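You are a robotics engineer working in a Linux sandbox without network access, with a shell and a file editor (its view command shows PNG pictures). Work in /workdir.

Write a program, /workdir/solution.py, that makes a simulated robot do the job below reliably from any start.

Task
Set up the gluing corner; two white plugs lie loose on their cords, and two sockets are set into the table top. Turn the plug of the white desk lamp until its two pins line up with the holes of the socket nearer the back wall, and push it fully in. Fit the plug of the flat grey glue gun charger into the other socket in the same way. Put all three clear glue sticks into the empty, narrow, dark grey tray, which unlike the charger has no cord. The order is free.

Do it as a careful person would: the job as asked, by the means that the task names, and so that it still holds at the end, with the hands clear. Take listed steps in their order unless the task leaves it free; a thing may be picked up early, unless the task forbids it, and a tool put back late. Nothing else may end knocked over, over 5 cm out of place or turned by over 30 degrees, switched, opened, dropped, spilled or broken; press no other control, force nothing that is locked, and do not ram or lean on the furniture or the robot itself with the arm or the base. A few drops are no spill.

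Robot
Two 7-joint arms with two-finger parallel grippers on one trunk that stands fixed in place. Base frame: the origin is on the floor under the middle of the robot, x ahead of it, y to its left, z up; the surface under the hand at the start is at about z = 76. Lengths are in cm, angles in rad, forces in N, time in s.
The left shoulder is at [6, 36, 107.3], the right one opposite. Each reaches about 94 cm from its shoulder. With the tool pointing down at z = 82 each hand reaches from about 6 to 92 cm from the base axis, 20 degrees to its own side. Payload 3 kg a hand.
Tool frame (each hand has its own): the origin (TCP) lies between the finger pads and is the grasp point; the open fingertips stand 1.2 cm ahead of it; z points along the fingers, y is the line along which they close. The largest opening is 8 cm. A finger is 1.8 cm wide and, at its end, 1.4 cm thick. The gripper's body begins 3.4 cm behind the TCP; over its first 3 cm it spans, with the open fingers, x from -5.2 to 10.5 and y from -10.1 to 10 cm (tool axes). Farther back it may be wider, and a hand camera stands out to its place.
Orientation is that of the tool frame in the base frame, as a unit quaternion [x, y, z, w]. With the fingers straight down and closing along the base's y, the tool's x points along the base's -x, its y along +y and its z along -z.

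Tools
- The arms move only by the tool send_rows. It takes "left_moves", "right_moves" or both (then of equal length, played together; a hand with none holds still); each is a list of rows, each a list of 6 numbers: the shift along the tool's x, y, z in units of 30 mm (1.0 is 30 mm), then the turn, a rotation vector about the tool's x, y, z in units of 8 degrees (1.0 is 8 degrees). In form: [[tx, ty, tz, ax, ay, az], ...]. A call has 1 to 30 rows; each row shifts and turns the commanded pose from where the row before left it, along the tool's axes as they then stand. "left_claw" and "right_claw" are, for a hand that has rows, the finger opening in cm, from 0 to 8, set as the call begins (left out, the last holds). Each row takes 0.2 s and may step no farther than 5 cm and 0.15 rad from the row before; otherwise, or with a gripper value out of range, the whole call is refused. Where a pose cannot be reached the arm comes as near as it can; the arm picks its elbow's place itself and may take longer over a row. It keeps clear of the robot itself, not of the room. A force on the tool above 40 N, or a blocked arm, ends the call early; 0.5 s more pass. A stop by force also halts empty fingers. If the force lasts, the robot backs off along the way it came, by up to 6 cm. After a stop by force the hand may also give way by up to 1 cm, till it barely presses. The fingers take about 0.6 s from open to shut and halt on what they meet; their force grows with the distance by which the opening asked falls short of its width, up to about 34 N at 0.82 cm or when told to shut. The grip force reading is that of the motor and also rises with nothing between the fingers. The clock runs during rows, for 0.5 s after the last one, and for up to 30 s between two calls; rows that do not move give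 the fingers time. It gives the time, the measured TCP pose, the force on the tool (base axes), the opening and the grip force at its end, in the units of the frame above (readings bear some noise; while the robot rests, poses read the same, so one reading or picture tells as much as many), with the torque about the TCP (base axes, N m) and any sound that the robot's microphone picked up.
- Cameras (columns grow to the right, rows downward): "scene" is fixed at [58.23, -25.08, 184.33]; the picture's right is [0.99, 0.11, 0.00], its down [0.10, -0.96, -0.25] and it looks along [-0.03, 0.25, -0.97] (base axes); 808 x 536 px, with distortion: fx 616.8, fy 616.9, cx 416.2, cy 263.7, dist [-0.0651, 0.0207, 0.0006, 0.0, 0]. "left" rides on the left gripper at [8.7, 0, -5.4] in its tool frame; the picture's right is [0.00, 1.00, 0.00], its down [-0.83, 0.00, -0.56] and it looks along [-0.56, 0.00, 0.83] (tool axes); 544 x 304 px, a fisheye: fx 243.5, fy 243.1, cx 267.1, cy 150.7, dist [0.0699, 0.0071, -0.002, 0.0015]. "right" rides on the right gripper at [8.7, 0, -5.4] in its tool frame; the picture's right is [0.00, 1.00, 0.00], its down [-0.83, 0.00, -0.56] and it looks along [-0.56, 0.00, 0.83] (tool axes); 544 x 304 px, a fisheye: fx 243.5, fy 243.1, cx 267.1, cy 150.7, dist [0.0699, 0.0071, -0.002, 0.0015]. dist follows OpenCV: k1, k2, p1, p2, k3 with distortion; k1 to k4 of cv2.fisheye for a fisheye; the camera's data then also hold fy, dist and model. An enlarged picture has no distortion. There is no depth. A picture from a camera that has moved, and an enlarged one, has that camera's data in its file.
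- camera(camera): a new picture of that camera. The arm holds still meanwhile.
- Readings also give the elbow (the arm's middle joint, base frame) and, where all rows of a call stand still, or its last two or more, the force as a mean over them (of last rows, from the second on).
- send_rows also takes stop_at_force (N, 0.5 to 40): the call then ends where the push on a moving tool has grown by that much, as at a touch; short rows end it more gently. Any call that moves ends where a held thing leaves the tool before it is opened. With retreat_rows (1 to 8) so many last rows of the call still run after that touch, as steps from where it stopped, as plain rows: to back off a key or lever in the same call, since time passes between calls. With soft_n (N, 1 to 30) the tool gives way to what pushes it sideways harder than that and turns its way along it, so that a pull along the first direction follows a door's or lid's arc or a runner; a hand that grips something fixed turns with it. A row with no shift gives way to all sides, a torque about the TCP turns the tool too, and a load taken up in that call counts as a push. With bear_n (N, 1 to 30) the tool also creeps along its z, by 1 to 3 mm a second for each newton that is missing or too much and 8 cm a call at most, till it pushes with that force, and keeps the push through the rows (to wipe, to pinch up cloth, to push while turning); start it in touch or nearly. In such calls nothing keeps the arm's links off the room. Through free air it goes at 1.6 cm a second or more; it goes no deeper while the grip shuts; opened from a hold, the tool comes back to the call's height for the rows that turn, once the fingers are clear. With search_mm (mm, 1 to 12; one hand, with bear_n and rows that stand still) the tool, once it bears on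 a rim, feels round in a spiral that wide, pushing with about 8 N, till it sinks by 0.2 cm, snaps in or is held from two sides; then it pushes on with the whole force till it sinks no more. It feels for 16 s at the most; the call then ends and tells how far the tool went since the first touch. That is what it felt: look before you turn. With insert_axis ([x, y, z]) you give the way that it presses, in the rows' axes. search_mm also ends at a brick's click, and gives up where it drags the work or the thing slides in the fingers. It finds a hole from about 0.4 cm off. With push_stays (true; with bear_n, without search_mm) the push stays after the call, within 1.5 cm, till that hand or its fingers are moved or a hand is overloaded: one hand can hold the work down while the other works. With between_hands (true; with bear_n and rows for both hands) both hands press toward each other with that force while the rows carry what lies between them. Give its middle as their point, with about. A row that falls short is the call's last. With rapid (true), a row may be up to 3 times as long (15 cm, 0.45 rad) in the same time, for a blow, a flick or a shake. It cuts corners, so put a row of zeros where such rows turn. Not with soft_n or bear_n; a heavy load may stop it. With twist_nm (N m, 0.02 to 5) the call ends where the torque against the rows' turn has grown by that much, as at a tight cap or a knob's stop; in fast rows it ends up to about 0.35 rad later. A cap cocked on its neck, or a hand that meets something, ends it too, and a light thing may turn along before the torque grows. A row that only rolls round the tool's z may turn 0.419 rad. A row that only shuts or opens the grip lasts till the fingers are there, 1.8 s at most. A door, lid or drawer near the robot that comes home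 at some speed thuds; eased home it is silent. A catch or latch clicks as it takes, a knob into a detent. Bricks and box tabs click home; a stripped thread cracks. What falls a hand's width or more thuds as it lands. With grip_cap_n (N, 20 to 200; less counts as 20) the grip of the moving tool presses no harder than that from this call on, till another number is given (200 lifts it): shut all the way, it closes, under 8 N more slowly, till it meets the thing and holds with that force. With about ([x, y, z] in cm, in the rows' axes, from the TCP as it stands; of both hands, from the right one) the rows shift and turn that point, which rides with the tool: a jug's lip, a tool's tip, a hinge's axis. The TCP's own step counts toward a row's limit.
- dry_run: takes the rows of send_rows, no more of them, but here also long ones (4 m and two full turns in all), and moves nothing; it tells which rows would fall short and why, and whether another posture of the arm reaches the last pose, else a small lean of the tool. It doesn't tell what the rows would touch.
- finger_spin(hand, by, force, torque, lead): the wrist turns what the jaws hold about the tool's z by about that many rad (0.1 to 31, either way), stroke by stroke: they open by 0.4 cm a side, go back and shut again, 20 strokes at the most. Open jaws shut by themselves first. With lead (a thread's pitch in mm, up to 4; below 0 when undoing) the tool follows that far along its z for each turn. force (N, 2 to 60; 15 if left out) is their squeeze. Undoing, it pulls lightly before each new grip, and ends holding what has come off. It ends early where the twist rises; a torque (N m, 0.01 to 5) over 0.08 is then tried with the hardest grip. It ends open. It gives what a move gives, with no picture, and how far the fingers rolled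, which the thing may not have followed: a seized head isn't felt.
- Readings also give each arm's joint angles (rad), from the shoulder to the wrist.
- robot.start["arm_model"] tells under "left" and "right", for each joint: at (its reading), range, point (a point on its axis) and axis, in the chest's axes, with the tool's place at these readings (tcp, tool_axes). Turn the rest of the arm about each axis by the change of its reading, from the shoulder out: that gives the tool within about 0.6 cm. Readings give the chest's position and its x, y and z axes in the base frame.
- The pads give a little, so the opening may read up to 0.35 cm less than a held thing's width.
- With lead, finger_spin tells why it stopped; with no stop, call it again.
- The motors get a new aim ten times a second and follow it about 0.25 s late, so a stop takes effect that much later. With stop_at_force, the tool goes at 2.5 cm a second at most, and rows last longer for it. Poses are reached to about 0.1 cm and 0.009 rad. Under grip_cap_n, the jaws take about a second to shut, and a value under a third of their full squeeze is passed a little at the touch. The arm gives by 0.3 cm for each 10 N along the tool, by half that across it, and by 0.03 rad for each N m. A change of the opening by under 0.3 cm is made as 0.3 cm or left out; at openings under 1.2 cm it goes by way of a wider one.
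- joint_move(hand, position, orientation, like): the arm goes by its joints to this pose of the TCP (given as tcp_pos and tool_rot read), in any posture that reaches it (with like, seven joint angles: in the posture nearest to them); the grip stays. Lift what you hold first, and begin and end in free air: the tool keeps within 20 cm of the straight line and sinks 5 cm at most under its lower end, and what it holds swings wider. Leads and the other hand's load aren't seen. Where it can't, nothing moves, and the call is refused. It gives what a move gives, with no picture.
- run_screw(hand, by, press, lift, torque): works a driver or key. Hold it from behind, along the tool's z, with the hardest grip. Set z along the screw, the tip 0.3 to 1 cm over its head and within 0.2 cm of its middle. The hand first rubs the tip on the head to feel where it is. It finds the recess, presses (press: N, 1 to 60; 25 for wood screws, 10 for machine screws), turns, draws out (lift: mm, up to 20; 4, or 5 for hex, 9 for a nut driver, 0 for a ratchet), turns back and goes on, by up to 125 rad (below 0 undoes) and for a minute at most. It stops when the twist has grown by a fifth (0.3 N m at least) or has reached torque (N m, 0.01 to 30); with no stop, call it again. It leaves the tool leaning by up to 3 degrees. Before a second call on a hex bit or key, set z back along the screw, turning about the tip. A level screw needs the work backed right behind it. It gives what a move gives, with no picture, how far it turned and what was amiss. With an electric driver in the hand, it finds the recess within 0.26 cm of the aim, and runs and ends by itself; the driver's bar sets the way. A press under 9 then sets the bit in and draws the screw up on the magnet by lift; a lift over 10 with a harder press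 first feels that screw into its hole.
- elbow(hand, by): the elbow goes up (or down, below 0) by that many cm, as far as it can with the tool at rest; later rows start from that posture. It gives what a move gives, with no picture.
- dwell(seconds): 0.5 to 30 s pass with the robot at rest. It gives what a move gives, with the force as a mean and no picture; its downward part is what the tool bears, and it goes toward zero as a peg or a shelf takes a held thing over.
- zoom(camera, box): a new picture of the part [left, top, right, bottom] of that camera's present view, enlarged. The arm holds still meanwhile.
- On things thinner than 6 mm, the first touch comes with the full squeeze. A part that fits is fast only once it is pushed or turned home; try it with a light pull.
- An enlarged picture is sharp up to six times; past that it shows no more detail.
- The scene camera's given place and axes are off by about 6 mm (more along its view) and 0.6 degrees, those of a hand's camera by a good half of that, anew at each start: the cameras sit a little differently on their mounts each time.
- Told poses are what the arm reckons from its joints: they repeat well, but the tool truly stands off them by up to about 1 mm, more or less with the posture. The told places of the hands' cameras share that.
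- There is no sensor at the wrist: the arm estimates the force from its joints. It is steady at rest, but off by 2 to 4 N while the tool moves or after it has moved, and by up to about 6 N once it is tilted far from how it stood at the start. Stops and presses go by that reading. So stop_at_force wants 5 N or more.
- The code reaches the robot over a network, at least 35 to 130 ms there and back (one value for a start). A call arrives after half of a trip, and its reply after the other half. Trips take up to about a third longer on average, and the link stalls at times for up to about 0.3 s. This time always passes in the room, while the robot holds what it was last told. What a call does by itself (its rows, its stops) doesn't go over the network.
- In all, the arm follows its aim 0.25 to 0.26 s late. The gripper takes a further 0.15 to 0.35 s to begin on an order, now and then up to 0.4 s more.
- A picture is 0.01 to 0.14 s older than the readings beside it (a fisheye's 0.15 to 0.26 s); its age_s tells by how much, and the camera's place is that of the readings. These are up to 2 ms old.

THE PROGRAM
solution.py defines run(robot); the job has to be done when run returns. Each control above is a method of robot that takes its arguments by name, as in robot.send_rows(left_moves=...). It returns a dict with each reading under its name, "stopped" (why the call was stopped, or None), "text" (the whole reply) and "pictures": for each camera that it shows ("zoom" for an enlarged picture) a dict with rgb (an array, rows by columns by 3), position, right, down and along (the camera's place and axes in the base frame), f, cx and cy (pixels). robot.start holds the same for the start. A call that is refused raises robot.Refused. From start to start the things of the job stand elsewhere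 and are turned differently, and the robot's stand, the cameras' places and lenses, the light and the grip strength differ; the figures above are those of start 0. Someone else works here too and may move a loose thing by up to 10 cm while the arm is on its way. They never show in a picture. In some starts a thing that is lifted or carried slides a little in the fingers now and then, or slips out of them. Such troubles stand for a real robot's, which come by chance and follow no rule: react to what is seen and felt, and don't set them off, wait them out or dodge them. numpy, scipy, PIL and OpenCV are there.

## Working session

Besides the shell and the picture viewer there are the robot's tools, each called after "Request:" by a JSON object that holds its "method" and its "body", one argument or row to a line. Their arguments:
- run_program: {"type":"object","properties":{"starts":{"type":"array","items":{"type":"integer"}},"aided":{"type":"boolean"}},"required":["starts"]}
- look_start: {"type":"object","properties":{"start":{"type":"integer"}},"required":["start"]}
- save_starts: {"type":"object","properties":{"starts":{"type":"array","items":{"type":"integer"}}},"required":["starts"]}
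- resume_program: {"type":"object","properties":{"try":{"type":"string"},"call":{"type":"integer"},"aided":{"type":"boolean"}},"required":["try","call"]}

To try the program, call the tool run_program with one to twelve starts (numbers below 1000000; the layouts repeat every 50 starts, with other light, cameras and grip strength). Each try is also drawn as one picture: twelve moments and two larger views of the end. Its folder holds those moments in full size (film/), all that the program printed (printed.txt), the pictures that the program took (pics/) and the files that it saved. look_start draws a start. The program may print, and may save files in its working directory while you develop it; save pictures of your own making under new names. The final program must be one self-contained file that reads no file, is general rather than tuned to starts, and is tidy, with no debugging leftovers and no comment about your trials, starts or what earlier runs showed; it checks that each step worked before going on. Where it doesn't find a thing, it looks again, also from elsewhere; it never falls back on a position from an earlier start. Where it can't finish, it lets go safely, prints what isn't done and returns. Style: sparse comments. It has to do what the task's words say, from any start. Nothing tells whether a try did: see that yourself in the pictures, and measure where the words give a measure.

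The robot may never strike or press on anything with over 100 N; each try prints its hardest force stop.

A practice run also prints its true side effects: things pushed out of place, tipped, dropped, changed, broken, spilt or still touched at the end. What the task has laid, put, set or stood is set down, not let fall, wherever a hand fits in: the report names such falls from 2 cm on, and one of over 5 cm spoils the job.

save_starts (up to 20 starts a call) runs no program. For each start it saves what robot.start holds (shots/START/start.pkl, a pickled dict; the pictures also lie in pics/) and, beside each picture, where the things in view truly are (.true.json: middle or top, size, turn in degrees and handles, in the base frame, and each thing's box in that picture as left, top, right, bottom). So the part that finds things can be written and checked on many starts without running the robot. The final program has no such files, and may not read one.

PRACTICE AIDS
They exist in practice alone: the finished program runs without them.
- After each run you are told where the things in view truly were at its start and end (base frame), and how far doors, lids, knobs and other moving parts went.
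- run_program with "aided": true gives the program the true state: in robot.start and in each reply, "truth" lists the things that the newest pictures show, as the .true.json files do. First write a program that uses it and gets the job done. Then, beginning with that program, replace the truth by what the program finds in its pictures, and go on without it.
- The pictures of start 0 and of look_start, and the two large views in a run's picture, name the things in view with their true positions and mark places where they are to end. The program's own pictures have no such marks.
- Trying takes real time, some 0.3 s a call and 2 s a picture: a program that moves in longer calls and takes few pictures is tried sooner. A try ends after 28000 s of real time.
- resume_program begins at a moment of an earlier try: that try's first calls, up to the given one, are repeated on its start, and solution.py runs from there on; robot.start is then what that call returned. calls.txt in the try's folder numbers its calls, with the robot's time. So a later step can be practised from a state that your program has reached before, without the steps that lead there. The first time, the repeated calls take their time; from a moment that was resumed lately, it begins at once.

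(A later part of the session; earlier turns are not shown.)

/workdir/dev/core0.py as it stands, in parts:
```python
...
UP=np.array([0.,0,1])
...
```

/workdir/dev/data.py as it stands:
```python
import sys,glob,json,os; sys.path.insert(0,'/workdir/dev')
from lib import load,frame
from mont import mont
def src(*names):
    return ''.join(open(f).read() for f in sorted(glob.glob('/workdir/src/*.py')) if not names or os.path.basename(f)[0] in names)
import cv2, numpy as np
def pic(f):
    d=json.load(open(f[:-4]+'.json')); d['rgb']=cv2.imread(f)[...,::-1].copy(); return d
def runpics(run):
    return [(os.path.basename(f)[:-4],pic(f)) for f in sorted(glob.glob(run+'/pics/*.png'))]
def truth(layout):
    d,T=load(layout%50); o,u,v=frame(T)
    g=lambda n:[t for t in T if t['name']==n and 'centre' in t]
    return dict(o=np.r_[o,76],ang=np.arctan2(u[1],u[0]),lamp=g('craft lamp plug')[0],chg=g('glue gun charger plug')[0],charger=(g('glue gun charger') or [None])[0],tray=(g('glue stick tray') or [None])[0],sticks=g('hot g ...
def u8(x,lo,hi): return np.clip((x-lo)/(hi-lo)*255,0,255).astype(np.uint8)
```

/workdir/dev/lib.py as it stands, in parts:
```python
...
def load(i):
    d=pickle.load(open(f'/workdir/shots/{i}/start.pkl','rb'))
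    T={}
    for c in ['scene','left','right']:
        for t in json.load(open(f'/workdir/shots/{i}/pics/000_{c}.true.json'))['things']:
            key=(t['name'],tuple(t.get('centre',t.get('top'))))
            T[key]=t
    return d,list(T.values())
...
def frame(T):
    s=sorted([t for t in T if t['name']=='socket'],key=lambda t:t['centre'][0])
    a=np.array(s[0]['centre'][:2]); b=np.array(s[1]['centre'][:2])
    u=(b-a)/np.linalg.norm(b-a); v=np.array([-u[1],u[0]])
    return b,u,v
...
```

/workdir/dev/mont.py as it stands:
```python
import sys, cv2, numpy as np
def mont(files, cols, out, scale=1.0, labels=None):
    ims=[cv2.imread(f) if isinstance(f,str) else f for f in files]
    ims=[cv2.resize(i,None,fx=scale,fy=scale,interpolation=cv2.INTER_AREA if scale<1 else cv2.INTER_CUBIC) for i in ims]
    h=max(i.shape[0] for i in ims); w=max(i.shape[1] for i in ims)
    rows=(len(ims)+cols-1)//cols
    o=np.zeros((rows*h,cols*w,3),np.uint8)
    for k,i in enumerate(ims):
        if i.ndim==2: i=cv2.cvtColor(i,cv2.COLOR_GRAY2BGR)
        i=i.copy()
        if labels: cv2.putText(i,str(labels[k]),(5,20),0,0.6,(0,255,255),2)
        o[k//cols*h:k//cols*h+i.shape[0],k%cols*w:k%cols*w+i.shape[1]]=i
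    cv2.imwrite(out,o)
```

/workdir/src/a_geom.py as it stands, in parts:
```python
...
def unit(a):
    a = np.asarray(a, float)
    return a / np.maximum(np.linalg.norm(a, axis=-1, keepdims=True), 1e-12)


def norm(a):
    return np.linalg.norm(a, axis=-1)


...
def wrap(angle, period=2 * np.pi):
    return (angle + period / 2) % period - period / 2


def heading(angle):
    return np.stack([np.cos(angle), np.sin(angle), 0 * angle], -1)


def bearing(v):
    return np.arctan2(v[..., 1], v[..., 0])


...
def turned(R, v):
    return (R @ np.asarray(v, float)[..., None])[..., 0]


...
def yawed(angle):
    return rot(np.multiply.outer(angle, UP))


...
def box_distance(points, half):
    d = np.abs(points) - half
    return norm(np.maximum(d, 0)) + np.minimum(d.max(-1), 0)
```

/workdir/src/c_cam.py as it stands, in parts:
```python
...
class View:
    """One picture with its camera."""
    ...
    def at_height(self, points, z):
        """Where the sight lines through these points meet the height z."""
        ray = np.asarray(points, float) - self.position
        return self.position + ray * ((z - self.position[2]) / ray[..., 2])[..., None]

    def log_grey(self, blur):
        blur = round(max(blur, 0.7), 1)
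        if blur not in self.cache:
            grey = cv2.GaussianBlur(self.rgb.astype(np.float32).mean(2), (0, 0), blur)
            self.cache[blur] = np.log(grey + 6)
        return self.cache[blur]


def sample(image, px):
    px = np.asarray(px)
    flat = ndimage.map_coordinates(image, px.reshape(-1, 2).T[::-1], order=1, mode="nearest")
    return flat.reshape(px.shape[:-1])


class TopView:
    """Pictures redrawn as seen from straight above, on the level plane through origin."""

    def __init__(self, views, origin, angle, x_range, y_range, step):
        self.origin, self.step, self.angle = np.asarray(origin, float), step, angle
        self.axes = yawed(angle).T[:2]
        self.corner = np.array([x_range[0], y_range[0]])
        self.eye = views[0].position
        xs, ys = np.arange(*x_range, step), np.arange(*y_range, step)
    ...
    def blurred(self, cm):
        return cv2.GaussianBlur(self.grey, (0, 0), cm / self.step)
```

View /workdir/dev/a.png

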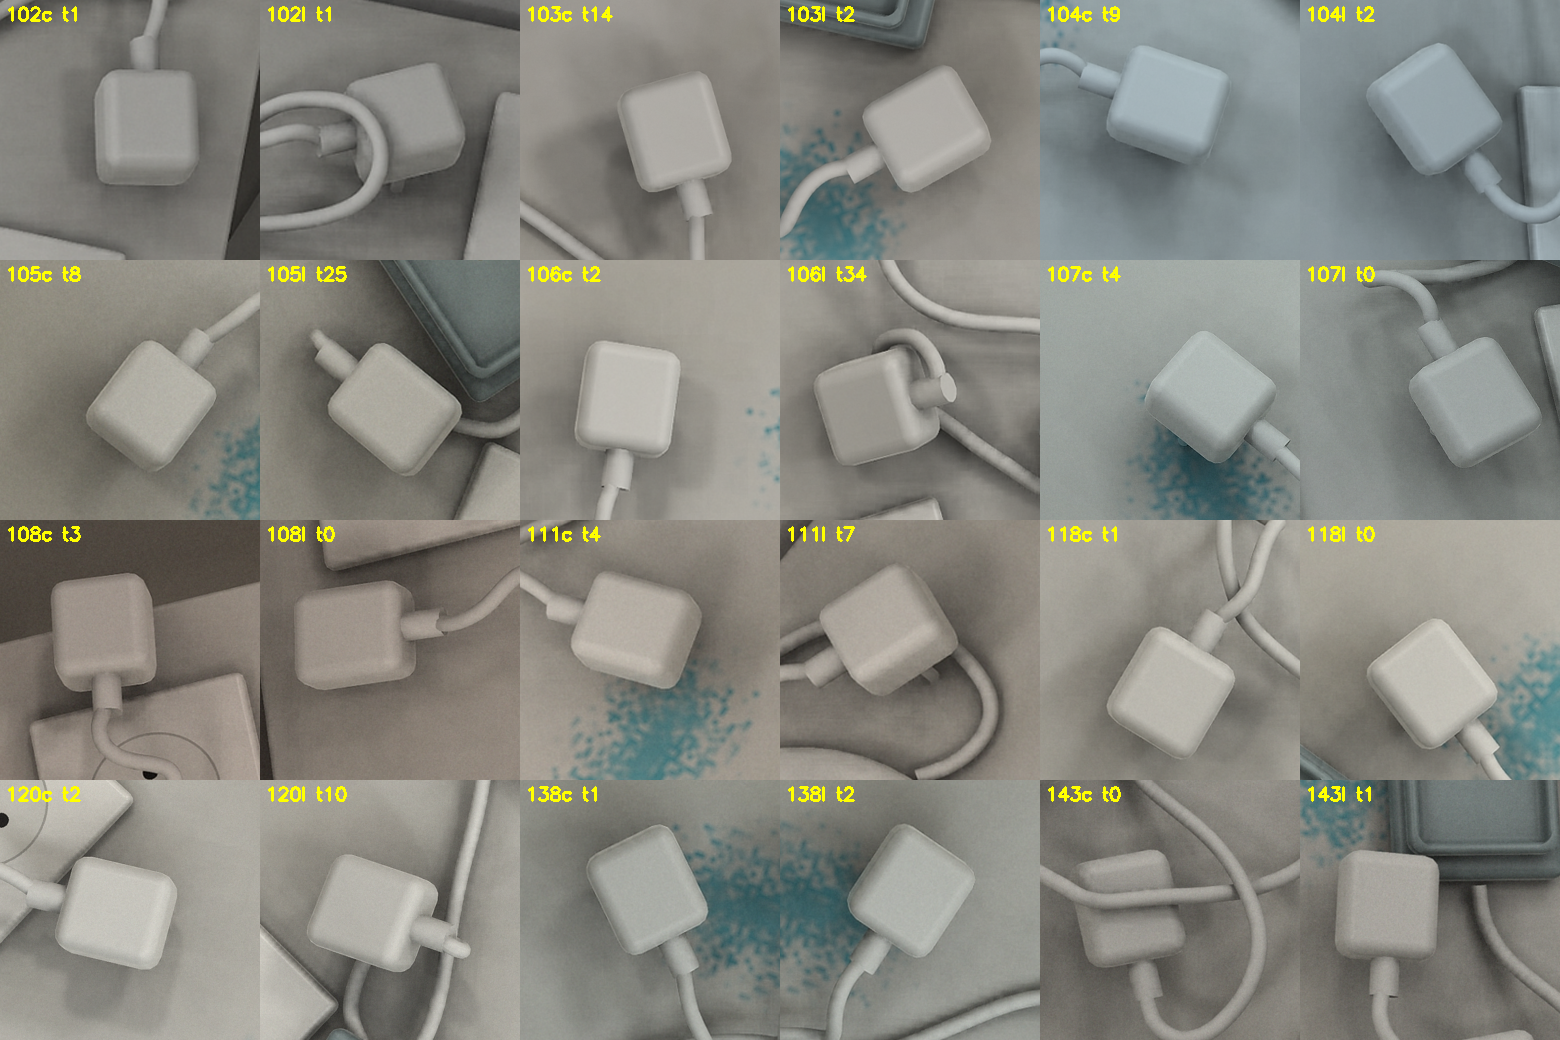

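```bash
cd /workdir && cat > src/d_fit.py <<'E'
# ---------------------------------------------------------------- outline fitting

class EdgeMap:
    """The sharp edges that a picture shows round one place, sorted by direction."""

    BINS = 16

    def __init__(self, view, centre, radius):
        self.eye = view.position
        along = unit(centre - self.eye)
        right = unit(np.cross(view.axes[1], along))
        self.axes = np.array([right, np.cross(along, right), along])
        pixel = view.pixel(centre)
        self.step = max(0.7 * pixel, radius / 150)
        self.half = int(radius / self.step)
        self.focal = norm(centre - self.eye) / self.step
        line = np.arange(-self.half, self.half + 1) * self.step
        px = view.project(centre + line[None, :, None] * right + line[:, None, None] * self.axes[1])
        self.seen = ((px > 3) & (px < view.size - 4)).all(-1)
        self.grey = sample(view.log_grey(0.4 * self.step / pixel), px)
        self.width = max(1.0, 1.1 * pixel / self.step)
        response = np.abs([cv2.filter2D(self.grey, -1, self.kernel(k)) for k in range(self.BINS)])
        reach = np.ones((2 * int(2 * self.width) + 1,) * 2)
        level = cv2.dilate(response.max(0), reach) + 4 * np.median(response[:, self.seen]) + 0.001
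        self.sharp = (response / level) ** 2 * self.seen
        self.spreads = {}

    def kernel(self, k):
        angle, w = np.pi * k / self.BINS, self.width
        y, x = np.mgrid[-12:13, -12:13]
        across, along = x * np.cos(angle) + y * np.sin(angle), y * np.cos(angle) - x * np.sin(angle)
        fine, wide = (across * np.exp(-0.5 * (across / s) ** 2 - 0.5 * (along / 3.5) ** 2)
                      for s in (w, 2.2 * w))
        kernel = fine / (fine * across).sum() - wide / (wide * across).sum()
        return (2 * kernel / np.abs(kernel).sum()).astype(np.float32)

    def spread(self, slack):
        if slack not in self.spreads:
            maps = self.sharp
            n = int(slack / self.step)
            if n:
                bowl = -0.7 * (np.arange(-n, n + 1) / (n + 0.5)) ** 2
                maps = ndimage.grey_dilation(maps, structure=bowl[None, None])
                maps = ndimage.grey_dilation(maps, structure=bowl[None, :, None])
            self.spreads[slack] = maps
        return self.spreads[slack]

    def project(self, points):
        local = (points - self.eye) @ self.axes.T
        return local[..., :2] / local[..., 2:] * self.focal + self.half

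    def support(self, points, tangents, slack):
        """How well an edge runs through each point along its tangent, from 0 to 1."""
        px = self.project(points)
        way = self.project(points + 0.05 * tangents) - px
        k = np.rint(np.arctan2(way[..., 0], -way[..., 1]) / np.pi * self.BINS).astype(int) % self.BINS
        maps = self.spread(slack)
        px = np.clip(px, 0, 2 * self.half)
        px[..., 1] += k * maps.shape[1]
        return sample(maps.reshape(-1, maps.shape[2]), px)


def climb(score, starts, spread, rounds=6, tries=40, shrink=0.7):
    """Improves each start by a narrowing random search; returns them, best first, with scores."""
    random = np.random.default_rng(0)
    best = np.array(starts, float, ndmin=2)
    count, size = best.shape
    steps = np.tile(np.diag(np.broadcast_to(spread, size).astype(float)), (count, 1, 1))
    mean, rows, elite = best.copy(), np.arange(count), max(tries // 6, 3)
    for _ in range(rounds):
        trials = mean[:, None] + random.standard_normal((count, tries, steps.shape[1])) @ steps
        trials[:, 0], trials[:, 1] = best, mean
        values = score(trials.reshape(-1, size)).reshape(count, tries)
        order = np.argsort(-values, axis=1)[:, :elite]
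        chosen = trials[rows[:, None], order]
        moved = (chosen - mean[:, None]) * 0.5 / np.sqrt(elite)
        steps = np.linalg.qr(np.concatenate([steps * shrink, moved], 1), mode="r")
        best, mean, top = chosen[:, 0], chosen.mean(1), values[rows, order[:, 0]]
    order = np.argsort(-top)
    return best[order], top[order]


PLUG_HALF = np.array([1.8, 2.0, 1.225])
PLUG_ROUND = 0.5
PIN_TIPS = np.array([[-0.95, 0, -3.075], [0.95, 0, -3.075]])
SLEEVE_END = np.array([0, -3.35, 0.15])


def box_edges(half, counts):
    """Points on a box's edges, each with its direction, outward diagonal and share of length."""
    rows = []
    for axis, count in enumerate(counts):
        for signs in itertools.product((-1, 1), repeat=2):
            out = np.insert(np.array(signs, float), axis, 0)
            way = np.eye(3)[axis]
            for t in (np.arange(count) + 0.5) / count * 2 - 1:
                rows.append([*(out + t * way) * half, *way, *out, 2 * half[axis] / count])
    rows = np.array(rows)
    return rows[:, :3], rows[:, 3:6], rows[:, 6:9], rows[:, 9]


class PlugShape:
    """Outline of a plug: a rounded box with pins toward -z and the cord's sleeve toward -y."""

    def __init__(self, density):
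        self.core = PLUG_HALF - PLUG_ROUND
        points, ways, outs, lengths = box_edges(self.core, (density, density, density // 2))
        self.edges = len(points)
        along = np.linspace(-2.2, -3.2, density // 2 + 1)
        sleeve = np.array([(0, y, SLEEVE_END[2]) for y in along] * 2)
        self.sides = np.repeat([-1.0, 1.0], len(along))[:, None]
        self.points = np.concatenate([points, sleeve])
        self.ways = np.concatenate([ways, np.tile([0, 1.0, 0], (len(sleeve), 1))])
        self.lengths = np.concatenate([lengths, np.full(len(sleeve), 2.2 / len(along))])
        self.outs = outs

    def outline(self, eye):
        """Outline points and their weights, for eyes given in the plug's frame."""
        sight = unit(eye[:, None] - self.points)
        normal = np.cross(self.ways, sight)
        weight = norm(normal) * self.lengths
        normal, n = unit(normal), self.edges
        normal[:, :n] *= np.sign(dot(normal[:, :n], self.outs))[..., None]
        normal[:, n:] *= self.sides
        weight[:, :n] *= (normal[:, :n] * self.outs).min(-1) > -1e-6
        points = self.points + PLUG_ROUND * normal
        for depth in (0.5, 1.4):
            ahead = points[:, n:] + depth * sight[:, n:]
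            weight[:, n:] *= box_distance(ahead, self.core) > PLUG_ROUND
        return points, weight

    def match(self, maps, centres, frames, slack, hidden=None):
        total = 0
        for edge_map in maps:
            points, weight = self.outline(turned(inv(frames), edge_map.eye - centres))
            points = points @ inv(frames) + centres[:, None]
            if hidden is not None:
                weight = weight * ~hidden(points)
            support = edge_map.support(points, self.ways @ inv(frames), slack)
            total = total + (support * weight).sum(1) / (weight.sum(1) + 1)
        return total / len(maps)


ROUGH_PLUG, FINE_PLUG = PlugShape(4), PlugShape(8)


def rest_height(frames):
    """Height of a plug's middle over the level surface that it rests on."""
    up = frames[..., 2, :]
    body = np.abs(up) @ (PLUG_HALF - PLUG_ROUND) + PLUG_ROUND
    return np.maximum(np.maximum(body, (-up @ PIN_TIPS.T).max(-1)), 0.5 - up @ SLEEVE_END)


E
python3 - <<'E'
import re
s=open('/workdir/src/c_cam.py').read()
old=s[s.index('def sample('):s.index('class TopView')]
new='''def sample(image, px):
    flat = np.asarray(px, np.float32).reshape(-1, 2)
    padded = np.resize(flat, (len(flat) // 256 + 1, 256, 2))
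    values = cv2.remap(image.astype(np.float32, copy=False), padded, None, cv2.INTER_LINEAR,
                       borderMode=cv2.BORDER_REPLICATE)
    return values.reshape(-1, *image.shape[2:])[:len(flat)].reshape(np.shape(px)[:-1] + image.shape[2:])


'''
open('/workdir/src/c_cam.py','w').write(s.replace(old,new))
E
cat > dev/t_plug.py <<'E'
import sys,time; sys.path.insert(0,'dev')
from data import *
exec(src('a','c','d'))
def fit_plug(view, guess, radius=1.2):
    em=EdgeMap(view,guess,6.5)
    def pose(x):
        R=yawed(x[:,2])@rot(np.c_[x[:,3:5],0*x[:,0]])
        c=view.at_height(guess+x[:,:1]*em.axes[0]+x[:,1:2]*em.axes[1],TABLE_Z+rest_height(R)+x[:,5])
        return c,R
    def scorer(shape,slack):
        return lambda x: shape.match([em],*pose(x),slack)-0.1*norm(x[:,3:5])**2-0.01*x[:,5]**2
    g=np.arange(-radius,radius+.01,0.4)
    X=np.array(list(itertools.product(g,g,np.arange(0,6.28,np.pi/12),(-0.4,0,0.4),[0],[0])))
    s=scorer(ROUGH_PLUG,0.4)(X)
    side=(X[:,2]/(np.pi/2)+0.01).astype(int)*3+np.sign(X[:,3]).astype(int)+1
    X=np.array([X[side==k][s[side==k].argmax()] for k in range(12)])
    X,s=climb(scorer(ROUGH_PLUG,0.2),X,[.2,.2,.1,.2,.12,0],6,40)
    X,s=climb(scorer(FINE_PLUG,0.08),X[:6],[.06,.06,.04,.08,.08,.3],6,40)
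    X,s=climb(scorer(FINE_PLUG,0),X[:3],[.02,.02,.015,.03,.03,.3],6,40)
    c,R=pose(X)
    return c[0],R[0],s,em,X
ims=[];lab=[]
for r in sorted(glob.glob('runs/009_*')):
    P=runpics(r); st=int(r[-3:]); T=truth(st)
    for (n,p),key in zip(P[-3:-1],('chg','lamp')):
        v=View(p); c0=np.array(T[key]['centre'])+[0,0,.9]
        t=time.time(); c,R,s,em,X=fit_plug(v,c0,2.0); t=time.time()-t
        yaw=np.degrees(bearing(R[:,0])); tilt=np.degrees(np.arccos(R[2,2]))
        print(st,key,np.round(c-0.925*R[:,2]-T[key]['centre'],1),'dyaw %.0f tilt %.0f/%d'%(wrap(yaw-T[key]['yaw'],360),tilt,T[key]['tilt']),s.round(2),'%.1fs'%t,'px %.3f'%v.pixel(c))
        im=cv2.cvtColor(u8(em.sharp.max(0),0,1),cv2.COLOR_GRAY2BGR)
        pts,w=FINE_PLUG.outline(((em.eye-c)@R)[None]); px=em.project(pts[0][w[0]>0]@R.T+c)
        k=260/im.shape[0]; im=cv2.resize(im,(260,260),interpolation=cv2.INTER_AREA)
        for q in (px+.5)*k-.5: cv2.circle(im,tuple(np.rint(q).astype(int)),1,(0,0,255),-1)
        ims.append(im); lab.append(f'{st}{key[0]}')
mont(ims,6,'dev/a.png',1,lab)
E
python3 dev/t_plug.py
```

```text
102 chg [-0.  -0.6 -0.7] dyaw -1 tilt 8/1 [0.53 0.52 0.52] 0.4s px 0.049
102 lamp [-0.1 -0.4  0.1] dyaw -2 tilt 11/1 [0.4  0.39 0.37] 0.4s px 0.051
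103 chg [-0.2  0.8  0.2] dyaw 0 tilt 15/14 [0.49 0.49 0.47] 0.4s px 0.029
103 lamp [-0.2  0.6 -0.1] dyaw -0 tilt 6/2 [0.51 0.51 0.51] 0.4s px 0.028
104 chg [-0.   0.9 -0.4] dyaw 1 tilt 11/9 [0.45 0.45 0.42] 0.4s px 0.032
104 lamp [ 0.   0.8 -0.2] dyaw 0 tilt 6/2 [0.52 0.52 0.49] 0.4s px 0.031
105 chg [ 0.9 -0.3 -0.2] dyaw -0 tilt 2/8 [0.48 0.45 0.45] 0.4s px 0.038
105 lamp [ 0.2 -0.6  0.3] dyaw -2 tilt 9/25 [0.5  0.5  0.45] 0.4s px 0.037
106 chg [-0.6 -0.9  0.2] dyaw 1 tilt 1/2 [0.54 0.53 0.53] 0.3s px 0.041
106 lamp [-0.4 -0.7 -0.4] dyaw 1 tilt 39/34 [0.4  0.39 0.37] 0.4s px 0.041
107 chg [ 0.7 -1.3 -0.3] dyaw 0 tilt 7/4 [0.42 0.41 0.41] 0.4s px 0.027
107 lamp [ 0.4 -1.5  0.5] dyaw -0 tilt 7/0 [0.49 0.48 0.4 ] 0.4s px 0.026
108 chg [ 0.1 -1.2 -0.7] dyaw 0 tilt 5/3 [0.47 0.46 0.43] 0.4s px 0.034
108 lamp [ 0.3 -1.5 -0.7] dyaw -1 tilt 4/0 [0.44 0.41 0.39] 0.4s px 0.033
111 chg [ 0.2 -0.9 -0.9] dyaw 0 tilt 9/4 [0.46 0.46 0.37] 0.4s px 0.042
111 lamp [ 0.2 -0.3  0.3] dyaw 0 tilt 12/7 [0.48 0.41 0.37] 0.4s px 0.044
118 chg [-0.  -1.5  0.1] dyaw -0 tilt 3/1 [0.53 0.52 0.52] 0.4s px 0.036
118 lamp [ 0.1 -1.4  0.3] dyaw -1 tilt 6/0 [0.51 0.51 0.51] 0.4s px 0.036
120 chg [ 0.4 -0.2 -0.2] dyaw 1 tilt 2/2 [0.5  0.5  0.45] 0.4s px 0.025
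120 lamp [ 0.4 -0.3 -0.1] dyaw 1 tilt 2/10 [0.42 0.41 0.39] 0.4s px 0.025
138 chg [-0.9  0.2 -0. ] dyaw 1 tilt 2/1 [0.48 0.47 0.41] 0.4s px 0.037
138 lamp [-0.8  0.1  0.1] dyaw -0 tilt 6/2 [0.48 0.48 0.48] 0.4s px 0.037
143 chg [-1.8 -0.  -0.2] dyaw 0 tilt 3/0 [0.36 0.36 0.36] 0.4s px 0.030
143 lamp [-1.7  0.1 -0.5] dyaw 0 tilt 6/1 [0.43 0.43 0.42] 0.4s px 0.031
```

View /workdir/dev/a.png

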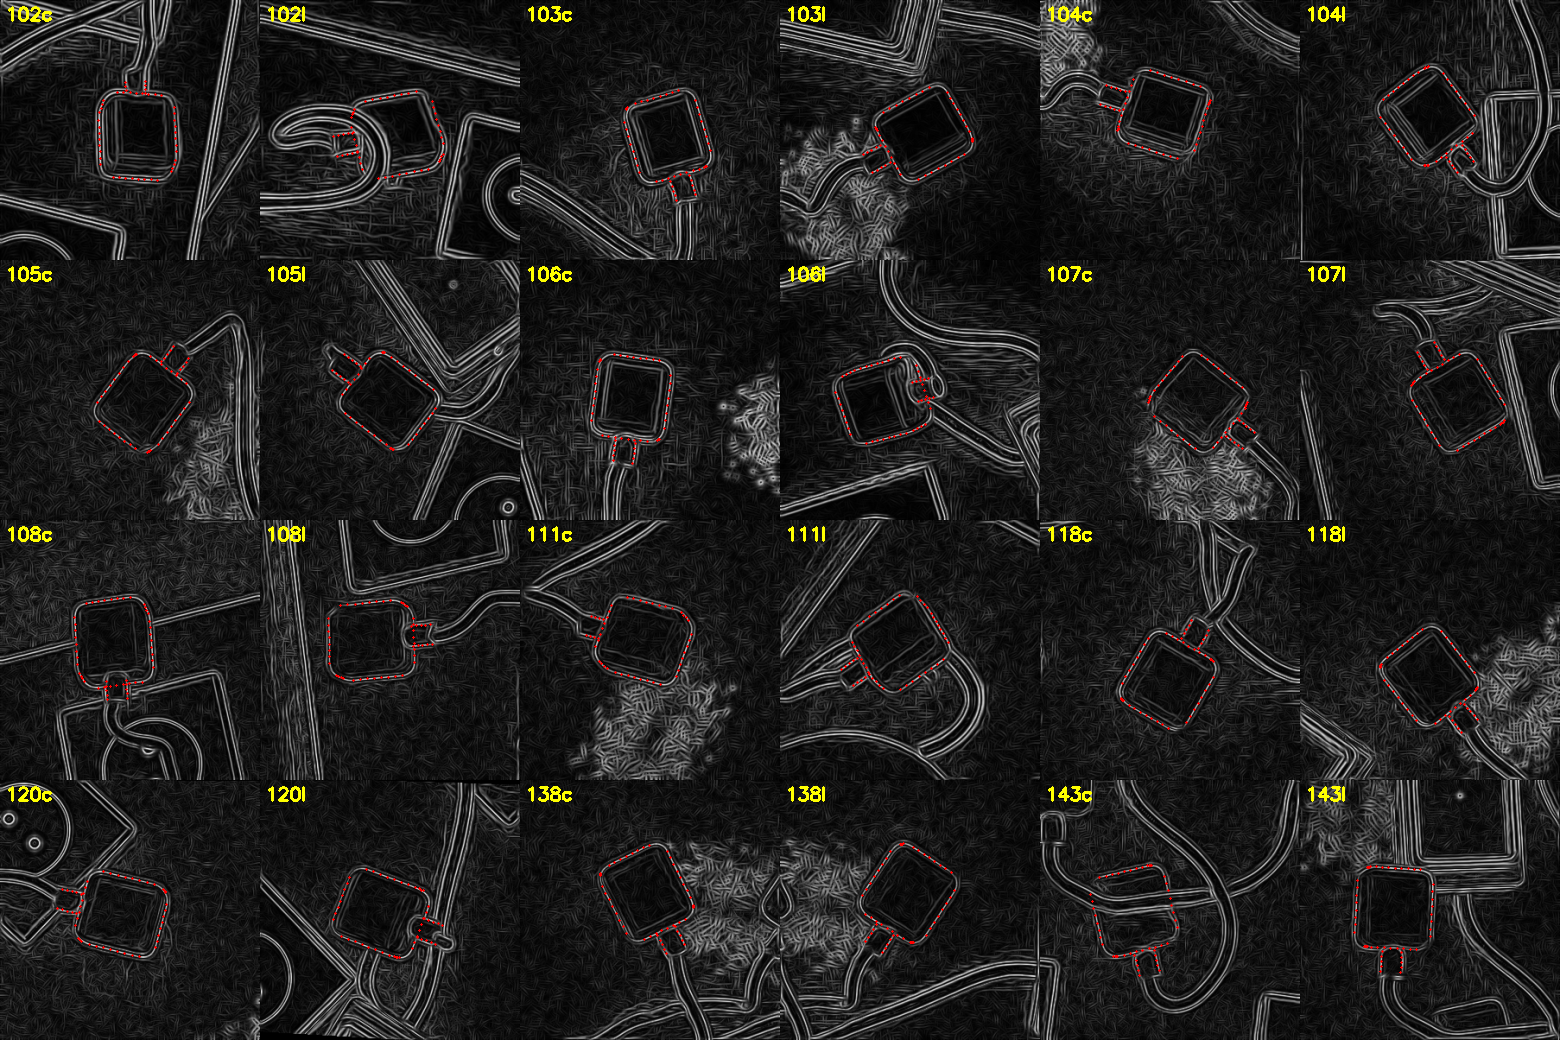

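```bash
cd /workdir && python3 - <<'E'
import sys; sys.path.insert(0,'dev')
from data import *
fs=[glob.glob('runs/005_start0/pics/007_*.png')[0],glob.glob('runs/005_start0/pics/013_*.png')[0],glob.glob('runs/007_start0/pics/016_*.png')[0]]
a=cv2.imread('runs/009_start111/pics/'+sorted(os.listdir('runs/009_start111/pics'))[-1])
b=cv2.imread('runs/009_start106/pics/'+sorted(os.listdir('runs/009_start106/pics'))[-1])
g=lambda x:(255*(x/255.)**0.6).astype(np.uint8)
mont(fs+[cv2.resize(g(a[400:,100:236]),(544,544),interpolation=cv2.INTER_CUBIC),cv2.resize(g(b[400:,310:446]),(544,544),interpolation=cv2.INTER_CUBIC),cv2.imread('shots/3/pics/000_right.png')],3,'dev/a.png',0.95)
E
```

```text
(no output)
```

View /workdir/dev/a.png

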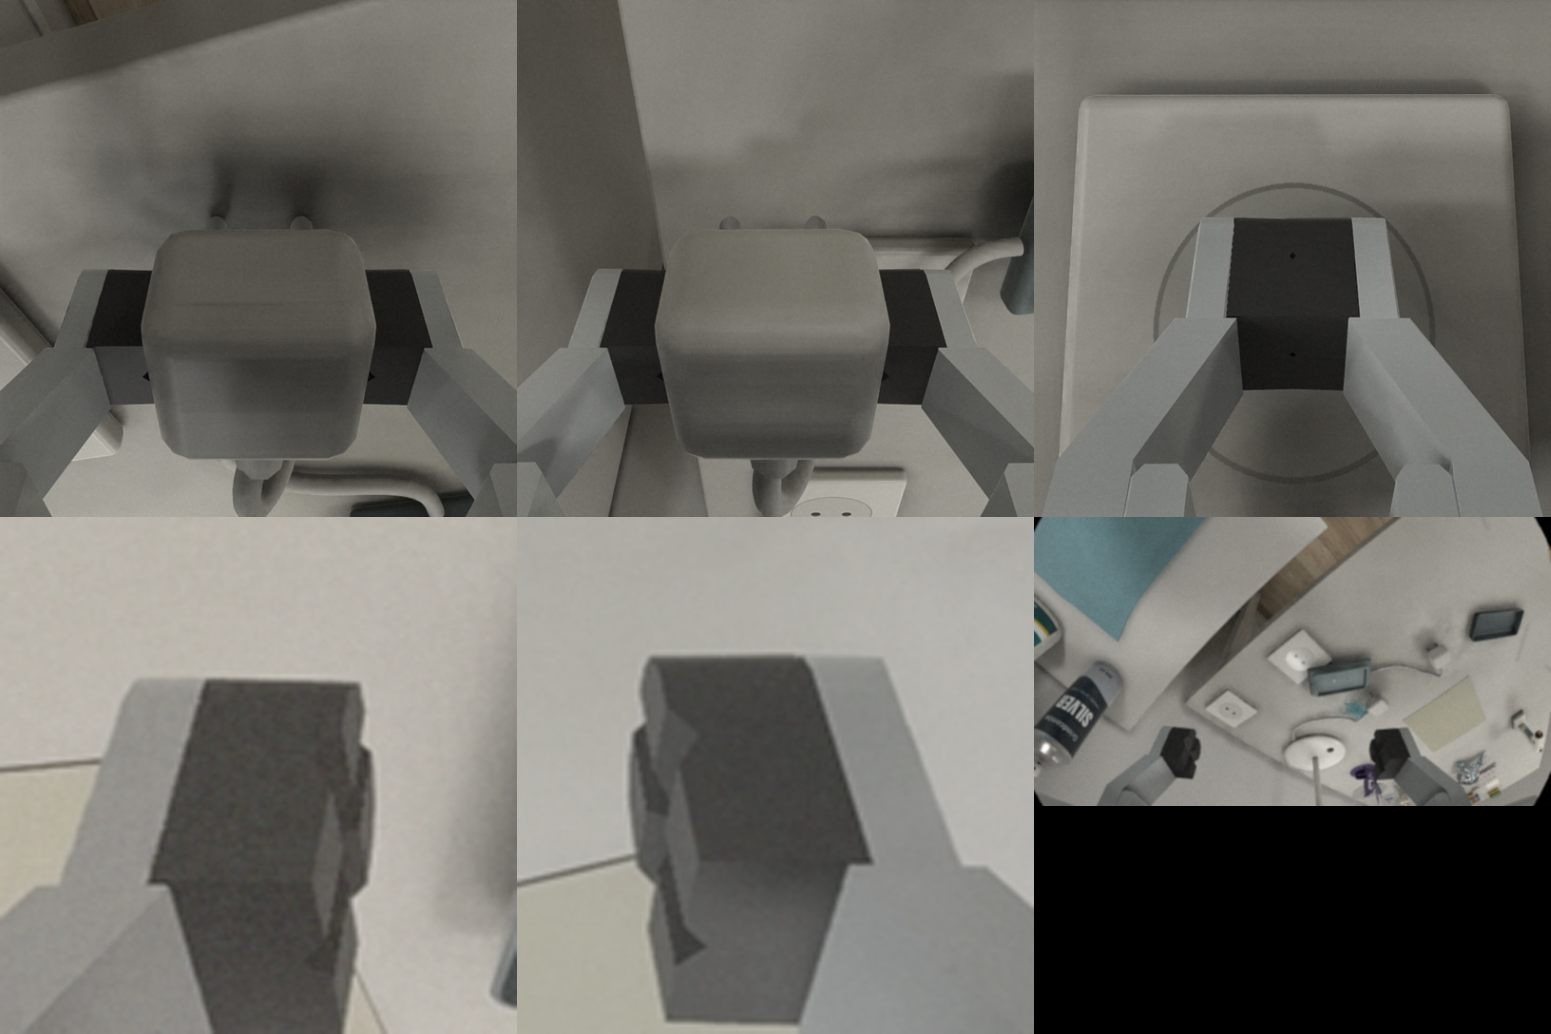

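```bash
cd /workdir && python3 - <<'E'
s=open('/workdir/src/d_fit.py').read()
old=s[s.index("        response = np.abs([cv2"):s.index("    def spread(")]
new='''        fine, wide = (np.abs([cv2.filter2D(self.grey, -1, self.kernel(k, s * self.width))
                              for k in range(self.BINS)]) for s in (1, 2.2))
        response = np.maximum(fine - 0.8 * wide, 0)
        reach = np.ones((2 * int(2 * self.width) + 1,) * 2)
        noise = np.median(np.abs(fine - wide)[:, self.seen])
        level = cv2.dilate(response.max(0), reach) + 3 * noise + 0.0005
        self.sharp = (response / level) ** 2 * self.seen
        self.spreads = {}

    def kernel(self, k, width):
        angle = np.pi * k / self.BINS
        y, x = np.mgrid[-12:13, -12:13]
        across, along = x * np.cos(angle) + y * np.sin(angle), y * np.cos(angle) - x * np.sin(angle)
        kernel = across * np.exp(-0.5 * (across / width) ** 2 - 0.5 * (along / 3.5) ** 2)
        return (kernel / (kernel * across).sum()).astype(np.float32)

'''
open('/workdir/src/d_fit.py','w').write(s.replace(old,new))
E
cat > dev/t_pad.py <<'E'
import sys,time; sys.path.insert(0,'dev')
from data import *
exec(src('a','c','d'))
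d,_=load(0)
for i in (0,1,2):
  d,_=load(i)
  for h in ('left','right'):
    R=Rotation.from_quat(d[h+'_tool_rot']).as_matrix(); v=View(d['pictures'][h])
    if h=='right': print((v.position-d[h+'_tcp_pos'])@R, (v.axes@R)[2], v.focal, v.centre)
MP=np.array([8.66,0,-5.35]); MA=np.array([[0,1,0],[-0.827,0,-0.5622],[-0.5622,0,0.827]])
def in_tool(p):
    v=View(p); v.position=MP.copy(); v.axes=MA.copy(); return v
def pad_edges(gap,m):
    zt,yb,zr,yr,w=m.T
    t=np.linspace(.1,.9,6)[:,None]; o=np.ones_like(zt)
    P=[];W=[]
    for s in (-1,1):
        f=lambda x,y,z:np.stack([x*o,s*(gap/2+y*o),z*o],-1)[:,None]
        for a,b in ((f(w,.1,zt),f(w,yb,zt)),(f(w,yb,zt-.2),f(w,yb,zr)),(f(-w,.1,zr),f(-w,yr,zr)),(f(w,yr,zr),f(-w,yr,zr))):
            P.append(a+t*(b-a)); W.append(np.broadcast_to(unit(b-a),P[-1].shape))
    return np.concatenate(P,1),np.concatenate(W,1)
def fit(p,gap,m0,ms):
    v=in_tool(p); em=EdgeMap(v,np.zeros(3),gap/2+2.3)
    def pts(x):
        P,W=pad_edges(gap,x[:,6:])
        Rr=rot(x[:,3:6])
        return P@inv(Rr)+x[:,None,:3],W
    def sc(slack):
        def f(x):
            pr=norm(x[:,:3]/.35)**2+norm(x[:,3:6]/.007)**2+norm((x[:,6:]-m0)/(ms+1e-6))**2
            return em.support(*pts(x),slack).mean(1)-0.002*pr
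        return f
    X=np.tile(np.r_[np.zeros(6),m0],(4,1))
    X,s=climb(sc(0.2),X,np.r_[[.3]*3,[.004]*3,ms*.3],8,100)
    X,s=climb(sc(0.08),X,np.r_[[.1]*3,[.003]*3,ms*.3],8,100)
    X,s=climb(sc(0),X,np.r_[[.04]*3,[.002]*3,ms*.2],10,100)
    im=cv2.cvtColor(u8(em.grey,em.grey.min(),em.grey.max()),cv2.COLOR_GRAY2BGR); k=520/len(im); im=cv2.resize(im,(520,520))
    for q in (em.project(pts(X[:1])[0][0])+.5)*k-.5: cv2.circle(im,tuple(np.rint(q).astype(int)),1,(0,0,255),-1)
    return X[0],s,im[160:360]
if __name__=='__main__':
    m0=np.array([1.1,.88,-.7,.78,.88]); out=[];ims=[]
    for r in sorted(glob.glob('runs/009_*')):
        x,s,im=fit(runpics(r)[-1][1],4.0,m0,np.array([.15,.1,.15,.1,0])); out.append(x); ims.append(im)
        print(r[-3:],x[:3].round(2),np.degrees(x[3:6]).round(2),x[6:].round(2),s.round(2))
    print(np.mean(out,0).round(3),np.std(out,0).round(3))
    mont(ims[:6],3,'dev/a.png')
E
python3 dev/t_pad.py
```

```text
[ 8.67  0.02 -5.3 ] [-5.62383866e-01 -5.33391317e-05  8.26876281e-01] [243.5 243.1] [267.1 150.7]
[ 8.6499427  -0.03729994 -5.26      ] [-0.56208412  0.00139502  0.82707889] [243.5 243.1] [267.1 150.7]
[ 8.67943581e+00  6.81205956e-03 -5.28737625e+00] [-0.56382607  0.00103988  0.8258929 ] [243.5 243.1] [267.1 150.7]
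102 [-0.54 -0.34  0.56] [-0.13 -0.04 -0.16] [ 0.92  0.91 -0.57  0.79  0.88] [0.61 0.61 0.6  0.57]
103 [-0.2  -0.05 -0.21] [-0.11 -0.1  -0.14] [ 0.91  0.93 -0.59  0.82  0.88] [0.48 0.48 0.47 0.46]
104 [ 0.34 -0.11 -0.17] [-0.08 -0.27  0.1 ] [ 0.96  0.92 -0.57  0.79  0.88] [0.55 0.55 0.55 0.54]
105 [-0.1  -0.1   0.06] [ 0.08 -0.    0.06] [ 0.96  0.94 -0.58  0.8   0.88] [0.54 0.54 0.54 0.54]
106 [-0.07 -0.12  0.39] [ 0.03 -0.11  0.04] [ 0.89  0.93 -0.56  0.83  0.88] [0.76 0.76 0.75 0.75]
107 [ 0.33  0.33 -0.05] [ 0.06 -0.11  0.06] [ 0.96  0.93 -0.58  0.79  0.88] [0.61 0.6  0.6  0.6 ]
108 [ 0.11 -0.03 -0.34] [-0.21 -0.04 -0.28] [ 0.94  0.94 -0.58  0.81  0.88] [0.5  0.49 0.49 0.49]
111 [-0.31  0.21  0.37] [-0.12 -0.09 -0.16] [ 0.93  0.88 -0.58  0.74  0.88] [0.58 0.58 0.58 0.57]
118 [0.18 0.13 0.02] [-0.15 -0.04 -0.19] [ 0.94  0.94 -0.55  0.83  0.88] [0.58 0.58 0.58 0.58]
120 [-0.29 -0.22  0.1 ] [ 0.05 -0.11 -0.19] [ 0.88  0.91 -0.55  0.82  0.88] [0.53 0.52 0.52 0.51]
138 [-0.33 -0.18  0.31] [-0.07 -0.01  0.16] [ 0.98  0.94 -0.57  0.8   0.88] [0.57 0.57 0.57 0.57]
143 [ 0.2  -0.12 -0.07] [ 0.23 -0.1  -0.4 ] [ 0.95  0.96 -0.62  0.81  0.88] [0.55 0.54 0.54 0.53]
[-0.057 -0.05   0.082 -0.001 -0.002 -0.002  0.934  0.928 -0.576  0.803
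  0.88 ] [0.275 0.18  0.263 0.002 0.001 0.003 0.029 0.02  0.019 0.024 0.   ]
```

View /workdir/dev/a.png

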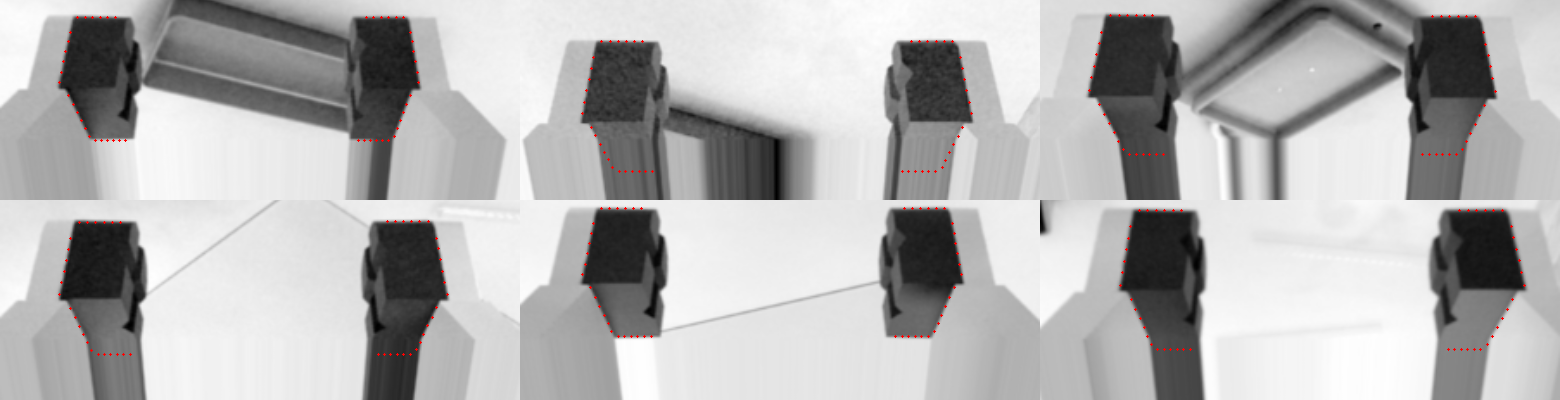

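```bash
cd /workdir && cat > src/e_find.py <<'E'
# ---------------------------------------------------------------- finding things

SOCKET_SPACING = 19.5
PLATE_HALF = np.array([4.2, 4.2])
PLATE_Z = TABLE_Z + 0.9
HOLES = np.array([[0, -0.95, 0], [0, 0.95, 0]])
TRAY_HALF = np.array([6.5, 3.0, 0.9])
CHARGER_HALF = np.array([5.9, 3.3, 1.05])
STICK_HALF, STICK_RADIUS = 5.0, 0.35


class Pose:
    def __init__(self, centre, frame, score=0.0):
        self.centre, self.frame, self.score = np.array(centre, float), frame, score

    def world(self, local):
        return self.centre + np.asarray(local, float) @ self.frame.T

    def local(self, points):
        return (np.asarray(points, float) - self.centre) @ self.frame

    @property
    def tilt(self):
        return np.arccos(np.clip(self.frame[2, 2], -1, 1))


def rectangle(half, spacing, trim=0.0):
    """Points round a level rectangle, with their outward normals."""
    points, normals = [], []
    for axis, sign in itertools.product((0, 1), (-1, 1)):
        length = half[1 - axis] - trim
        for t in np.linspace(-length, length, int(2 * length / spacing) + 2):
            normals.append(sign * np.eye(3)[axis])
            points.append(normals[-1] * half[axis] + t * np.eye(3)[1 - axis])
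    return np.array(points), np.array(normals)


def rectangle_maps(top, half, angles, blur, floor):
    """For each angle, how clearly a light (above 0) or dark rectangle lies round each pixel."""
    gy, gx = np.gradient(top.blurred(blur))
    size = np.hypot(gx, gy)
    level = size + floor * top.step / blur
    points, normals = rectangle(half, top.step, 0.4)
    reach = int(norm(half[:2]) / top.step) + 2
    maps = []
    for angle in angles:
        turn = yawed(angle - top.angle)
        at = np.rint(points @ turn.T / top.step).astype(int) + reach
        total = 0
        for slope, share in zip((gx, gy), (normals @ turn.T).T):
            kernel = np.zeros((2 * reach + 1,) * 2, np.float32)
            np.add.at(kernel, (at[:, 1], at[:, 0]), -share / len(points))
            total = total + cv2.filter2D(slope / level, -1, kernel, borderType=cv2.BORDER_CONSTANT)
        maps.append(total)
    return np.array(maps)


def peaks(top, maps, angles, apart, count):
    """The best places of a stack of score maps, as level poses."""
    best, found = maps.max(0) * top.seen, []
    for _ in range(count):
        row, column = np.unravel_index(best.argmax(), best.shape)
        if best[row, column] <= 0:
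            break
        angle = angles[maps[:, row, column].argmax()]
        found.append(Pose(top.world([column, row]), yawed(angle), best[row, column]))
        cv2.circle(best, (int(column), int(row)), int(apart / top.step), 0, -1)
    return found


def table_candidates(views):
    """Likely places of the pair of sockets, as poses at the far one with x toward the wall."""
    top = TopView(views, [0, 0, PLATE_Z], 0.0, (25, 115), (-105, 75), 0.3)
    angles = np.radians(np.arange(-80, 81, 2.5))
    maps = np.maximum(rectangle_maps(top, PLATE_HALF, angles, 0.3, 0.01), 0)
    maps += np.clip(top.blurred(2.0) - top.blurred(0.7), 0, 0.05) * 3 * (maps > 0.15)
    for k, angle in enumerate(angles):
        shift = heading(angle)[1::-1] * SOCKET_SPACING / top.step
        near = ndimage.shift(maps[k], np.rint(shift), order=0)
        maps[k] = np.sqrt(maps[k] * near)
    return peaks(top, maps, angles, 5.0, 4)


def fit_socket(view, guess, reach):
    """Refines a socket's place by its plate, its ring and its holes."""
    edge_map = EdgeMap(view, guess.centre, 6.5 + reach)
    points, normals = rectangle(PLATE_HALF - 0.05, 0.8, 0.8)
    points[:, 2] = -0.1
    round_ = heading(np.linspace(0, 2 * np.pi, 16, endpoint=False))
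    points = np.concatenate([points, 2.5 * round_, *(hole + 0.28 * round_ for hole in HOLES)])
    tangents = np.cross(UP, np.concatenate([normals, round_, round_, round_]))
    dark = cv2.GaussianBlur(edge_map.grey, (0, 0), 0.7 / edge_map.step)
    dark -= cv2.GaussianBlur(edge_map.grey, (0, 0), 0.15 / edge_map.step)

    def score(x, slack):
        turn, centre = inv(guess.frame @ yawed(x[:, 2])), guess.centre + x[:, None] * [1, 1, 0]
        holes = sample(dark, edge_map.project(centre + HOLES @ turn))
        outline = edge_map.support(centre + points @ turn, tangents @ turn, slack)
        return outline.mean(1) + 0.3 * np.tanh(holes).mean(1)

    line = np.arange(-reach, reach + 0.01, 0.2)
    x = np.array(list(itertools.product(line, line, (-0.04, 0, 0.04))))
    x = x[np.argsort(-score(x, 0.2))[:3]]
    x, _ = climb(lambda x: score(x, 0.1), x, [0.08, 0.08, 0.02])
    x, value = climb(lambda x: score(x, 0), x[:1], [0.03, 0.03, 0.01])
    return Pose(guess.centre + x[0] * [1, 1, 0], guess.frame @ yawed(x[0, 2]), value[0])


E
cat > dev/t_sock.py <<'E'
import sys,time; sys.path.insert(0,'dev')
from data import *
exec(src('a','c','d','e'))
for i in range(50):
    T=truth(i); v=View(T['start']['pictures']['scene'])
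    t=time.time(); C=table_candidates([v]); t=time.time()-t
    e=[norm(c.centre-T['o']) for c in C]
    k=np.argmin(e)
    if k or e[k]>2.5 or C[0].score<1.4*C[1].score: print(i,k,'%.1f'%e[k],'%.1f'%np.degrees(bearing(C[k].frame[:,0])-T['ang']),[round(float(c.score),2) for c in C],'%.1fs'%t)
for r in sorted(glob.glob('runs/009_*')):
    P=runpics(r); st=int(r[-3:]); T=truth(st)
    C=table_candidates([View(P[3][1])]); c=C[0]
    V=[View(p) for n,p in P[4:-1]]; out=[]
    for u in (0,-19.5):
        g=Pose(c.world([u,0,0]),c.frame); v=max(V,key=lambda v:np.minimum(v.project(g.centre),v.size-v.project(g.centre)).min()*v.pixel(g.centre))
        out.append(fit_socket(v,g,1.0))
    print(st,[round(float(c.score),2) for c in C],[(np.round(o.centre-T['o']-u*heading(T['ang']),2)[:2].tolist(),round(np.degrees(bearing(o.frame[:,0])-T['ang']),1),round(o.score,2)) for o,u in zip(out,(0,-19.5))])
E
python3 dev/t_sock.py
```

```text
26 0 0.9 -0.2 [0.81, 0.64, 0.56, 0.53] 1.1s
47 0 2.7 0.6 [1.03, 0.57, 0.57, 0.54] 1.1s
102 [0.99, 0.59, 0.5, 0.48] [([-0.28, -0.37], np.float64(-0.1), np.float32(0.73)), ([-0.38, -0.33], np.float64(0.0), np.float32(0.77))]
103 [0.84, 0.59, 0.54, 0.54] [([-0.17, 0.98], np.float64(-0.2), np.float32(0.78)), ([-0.1, 0.92], np.float64(0.0), np.float32(0.76))]
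104 [1.0, 0.53, 0.47, 0.47] [([-0.17, 0.82], np.float64(0.4), np.float32(0.81)), ([-0.14, 0.69], np.float64(0.5), np.float32(0.88))]
105 [1.04, 0.59, 0.54, 0.52] [([0.64, -0.56], np.float64(-0.5), np.float32(0.86)), ([0.65, -0.41], np.float64(-0.3), np.float32(0.88))]
106 [1.04, 0.53, 0.51, 0.51] [([-0.54, -0.74], np.float64(0.3), np.float32(0.95)), ([-0.56, -0.89], np.float64(0.1), np.float32(0.87))]
107 [0.86, 0.68, 0.5, 0.49] [([0.34, -1.5], np.float64(-0.5), np.float32(0.78)), ([0.35, -1.32], np.float64(-0.5), np.float32(0.87))]
108 [0.99, 0.59, 0.53, 0.53] [([0.26, -1.09], np.float64(-0.5), np.float32(0.74)), ([0.34, -0.83], np.float64(-0.5), np.float32(0.64))]
111 [1.05, 0.6, 0.52, 0.5] [([0.3, -0.76], np.float64(0.5), np.float32(0.7)), ([0.16, -0.69], np.float64(0.4), np.float32(0.74))]
118 [1.05, 0.61, 0.59, 0.54] [([-0.17, -1.72], np.float64(-0.4), np.float32(0.72)), ([-0.15, -1.39], np.float64(0.0), np.float32(0.72))]
120 [0.96, 0.54, 0.49, 0.48] [([0.4, 0.07], np.float64(0.4), np.float32(0.83)), ([0.53, -0.06], np.float64(0.4), np.float32(0.78))]
138 [1.02, 0.6, 0.52, 0.5] [([-0.98, -0.03], np.float64(-0.2), np.float32(0.78)), ([-0.97, 0.11], np.float64(-0.1), np.float32(0.77))]
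143 [1.04, 0.62, 0.61, 0.53] [([-2.17, -0.19], np.float64(-0.4), np.float32(0.82)), ([-2.05, -0.04], np.float64(-0.5), np.float32(0.81))]
```

```bash
cd /workdir && python3 - <<'E'
import sys; sys.path.insert(0,'dev')
from data import *
exec(src('a','c'))
ims=[];lab=[]
for r in sorted(glob.glob('runs/009_*'))[:8]:
    P=runpics(r); s=int(r[-3:]); T=truth(s); V=[View(p) for n,p in P[4:-1]]
    for key in ('tray','charger'):
        t=T[key]; top=TopView(V,np.r_[t['centre'][:2],77.8],np.radians(t['yaw']),(-9.6,9.6),(-6,6),0.05)
        ims.append((255*(top.rgb[...,::-1]/255)**0.7).astype(np.uint8)); lab.append(f"{s}{key[0]} t{t['tilt']}")
mont(ims,4,'dev/a.png',1,lab)
print(T['tray'],T['charger'])
E
```

```text
Traceback (most recent call last):
  File "<stdin>", line 8, in <module>
TypeError: 'NoneType' object is not subscriptable
```

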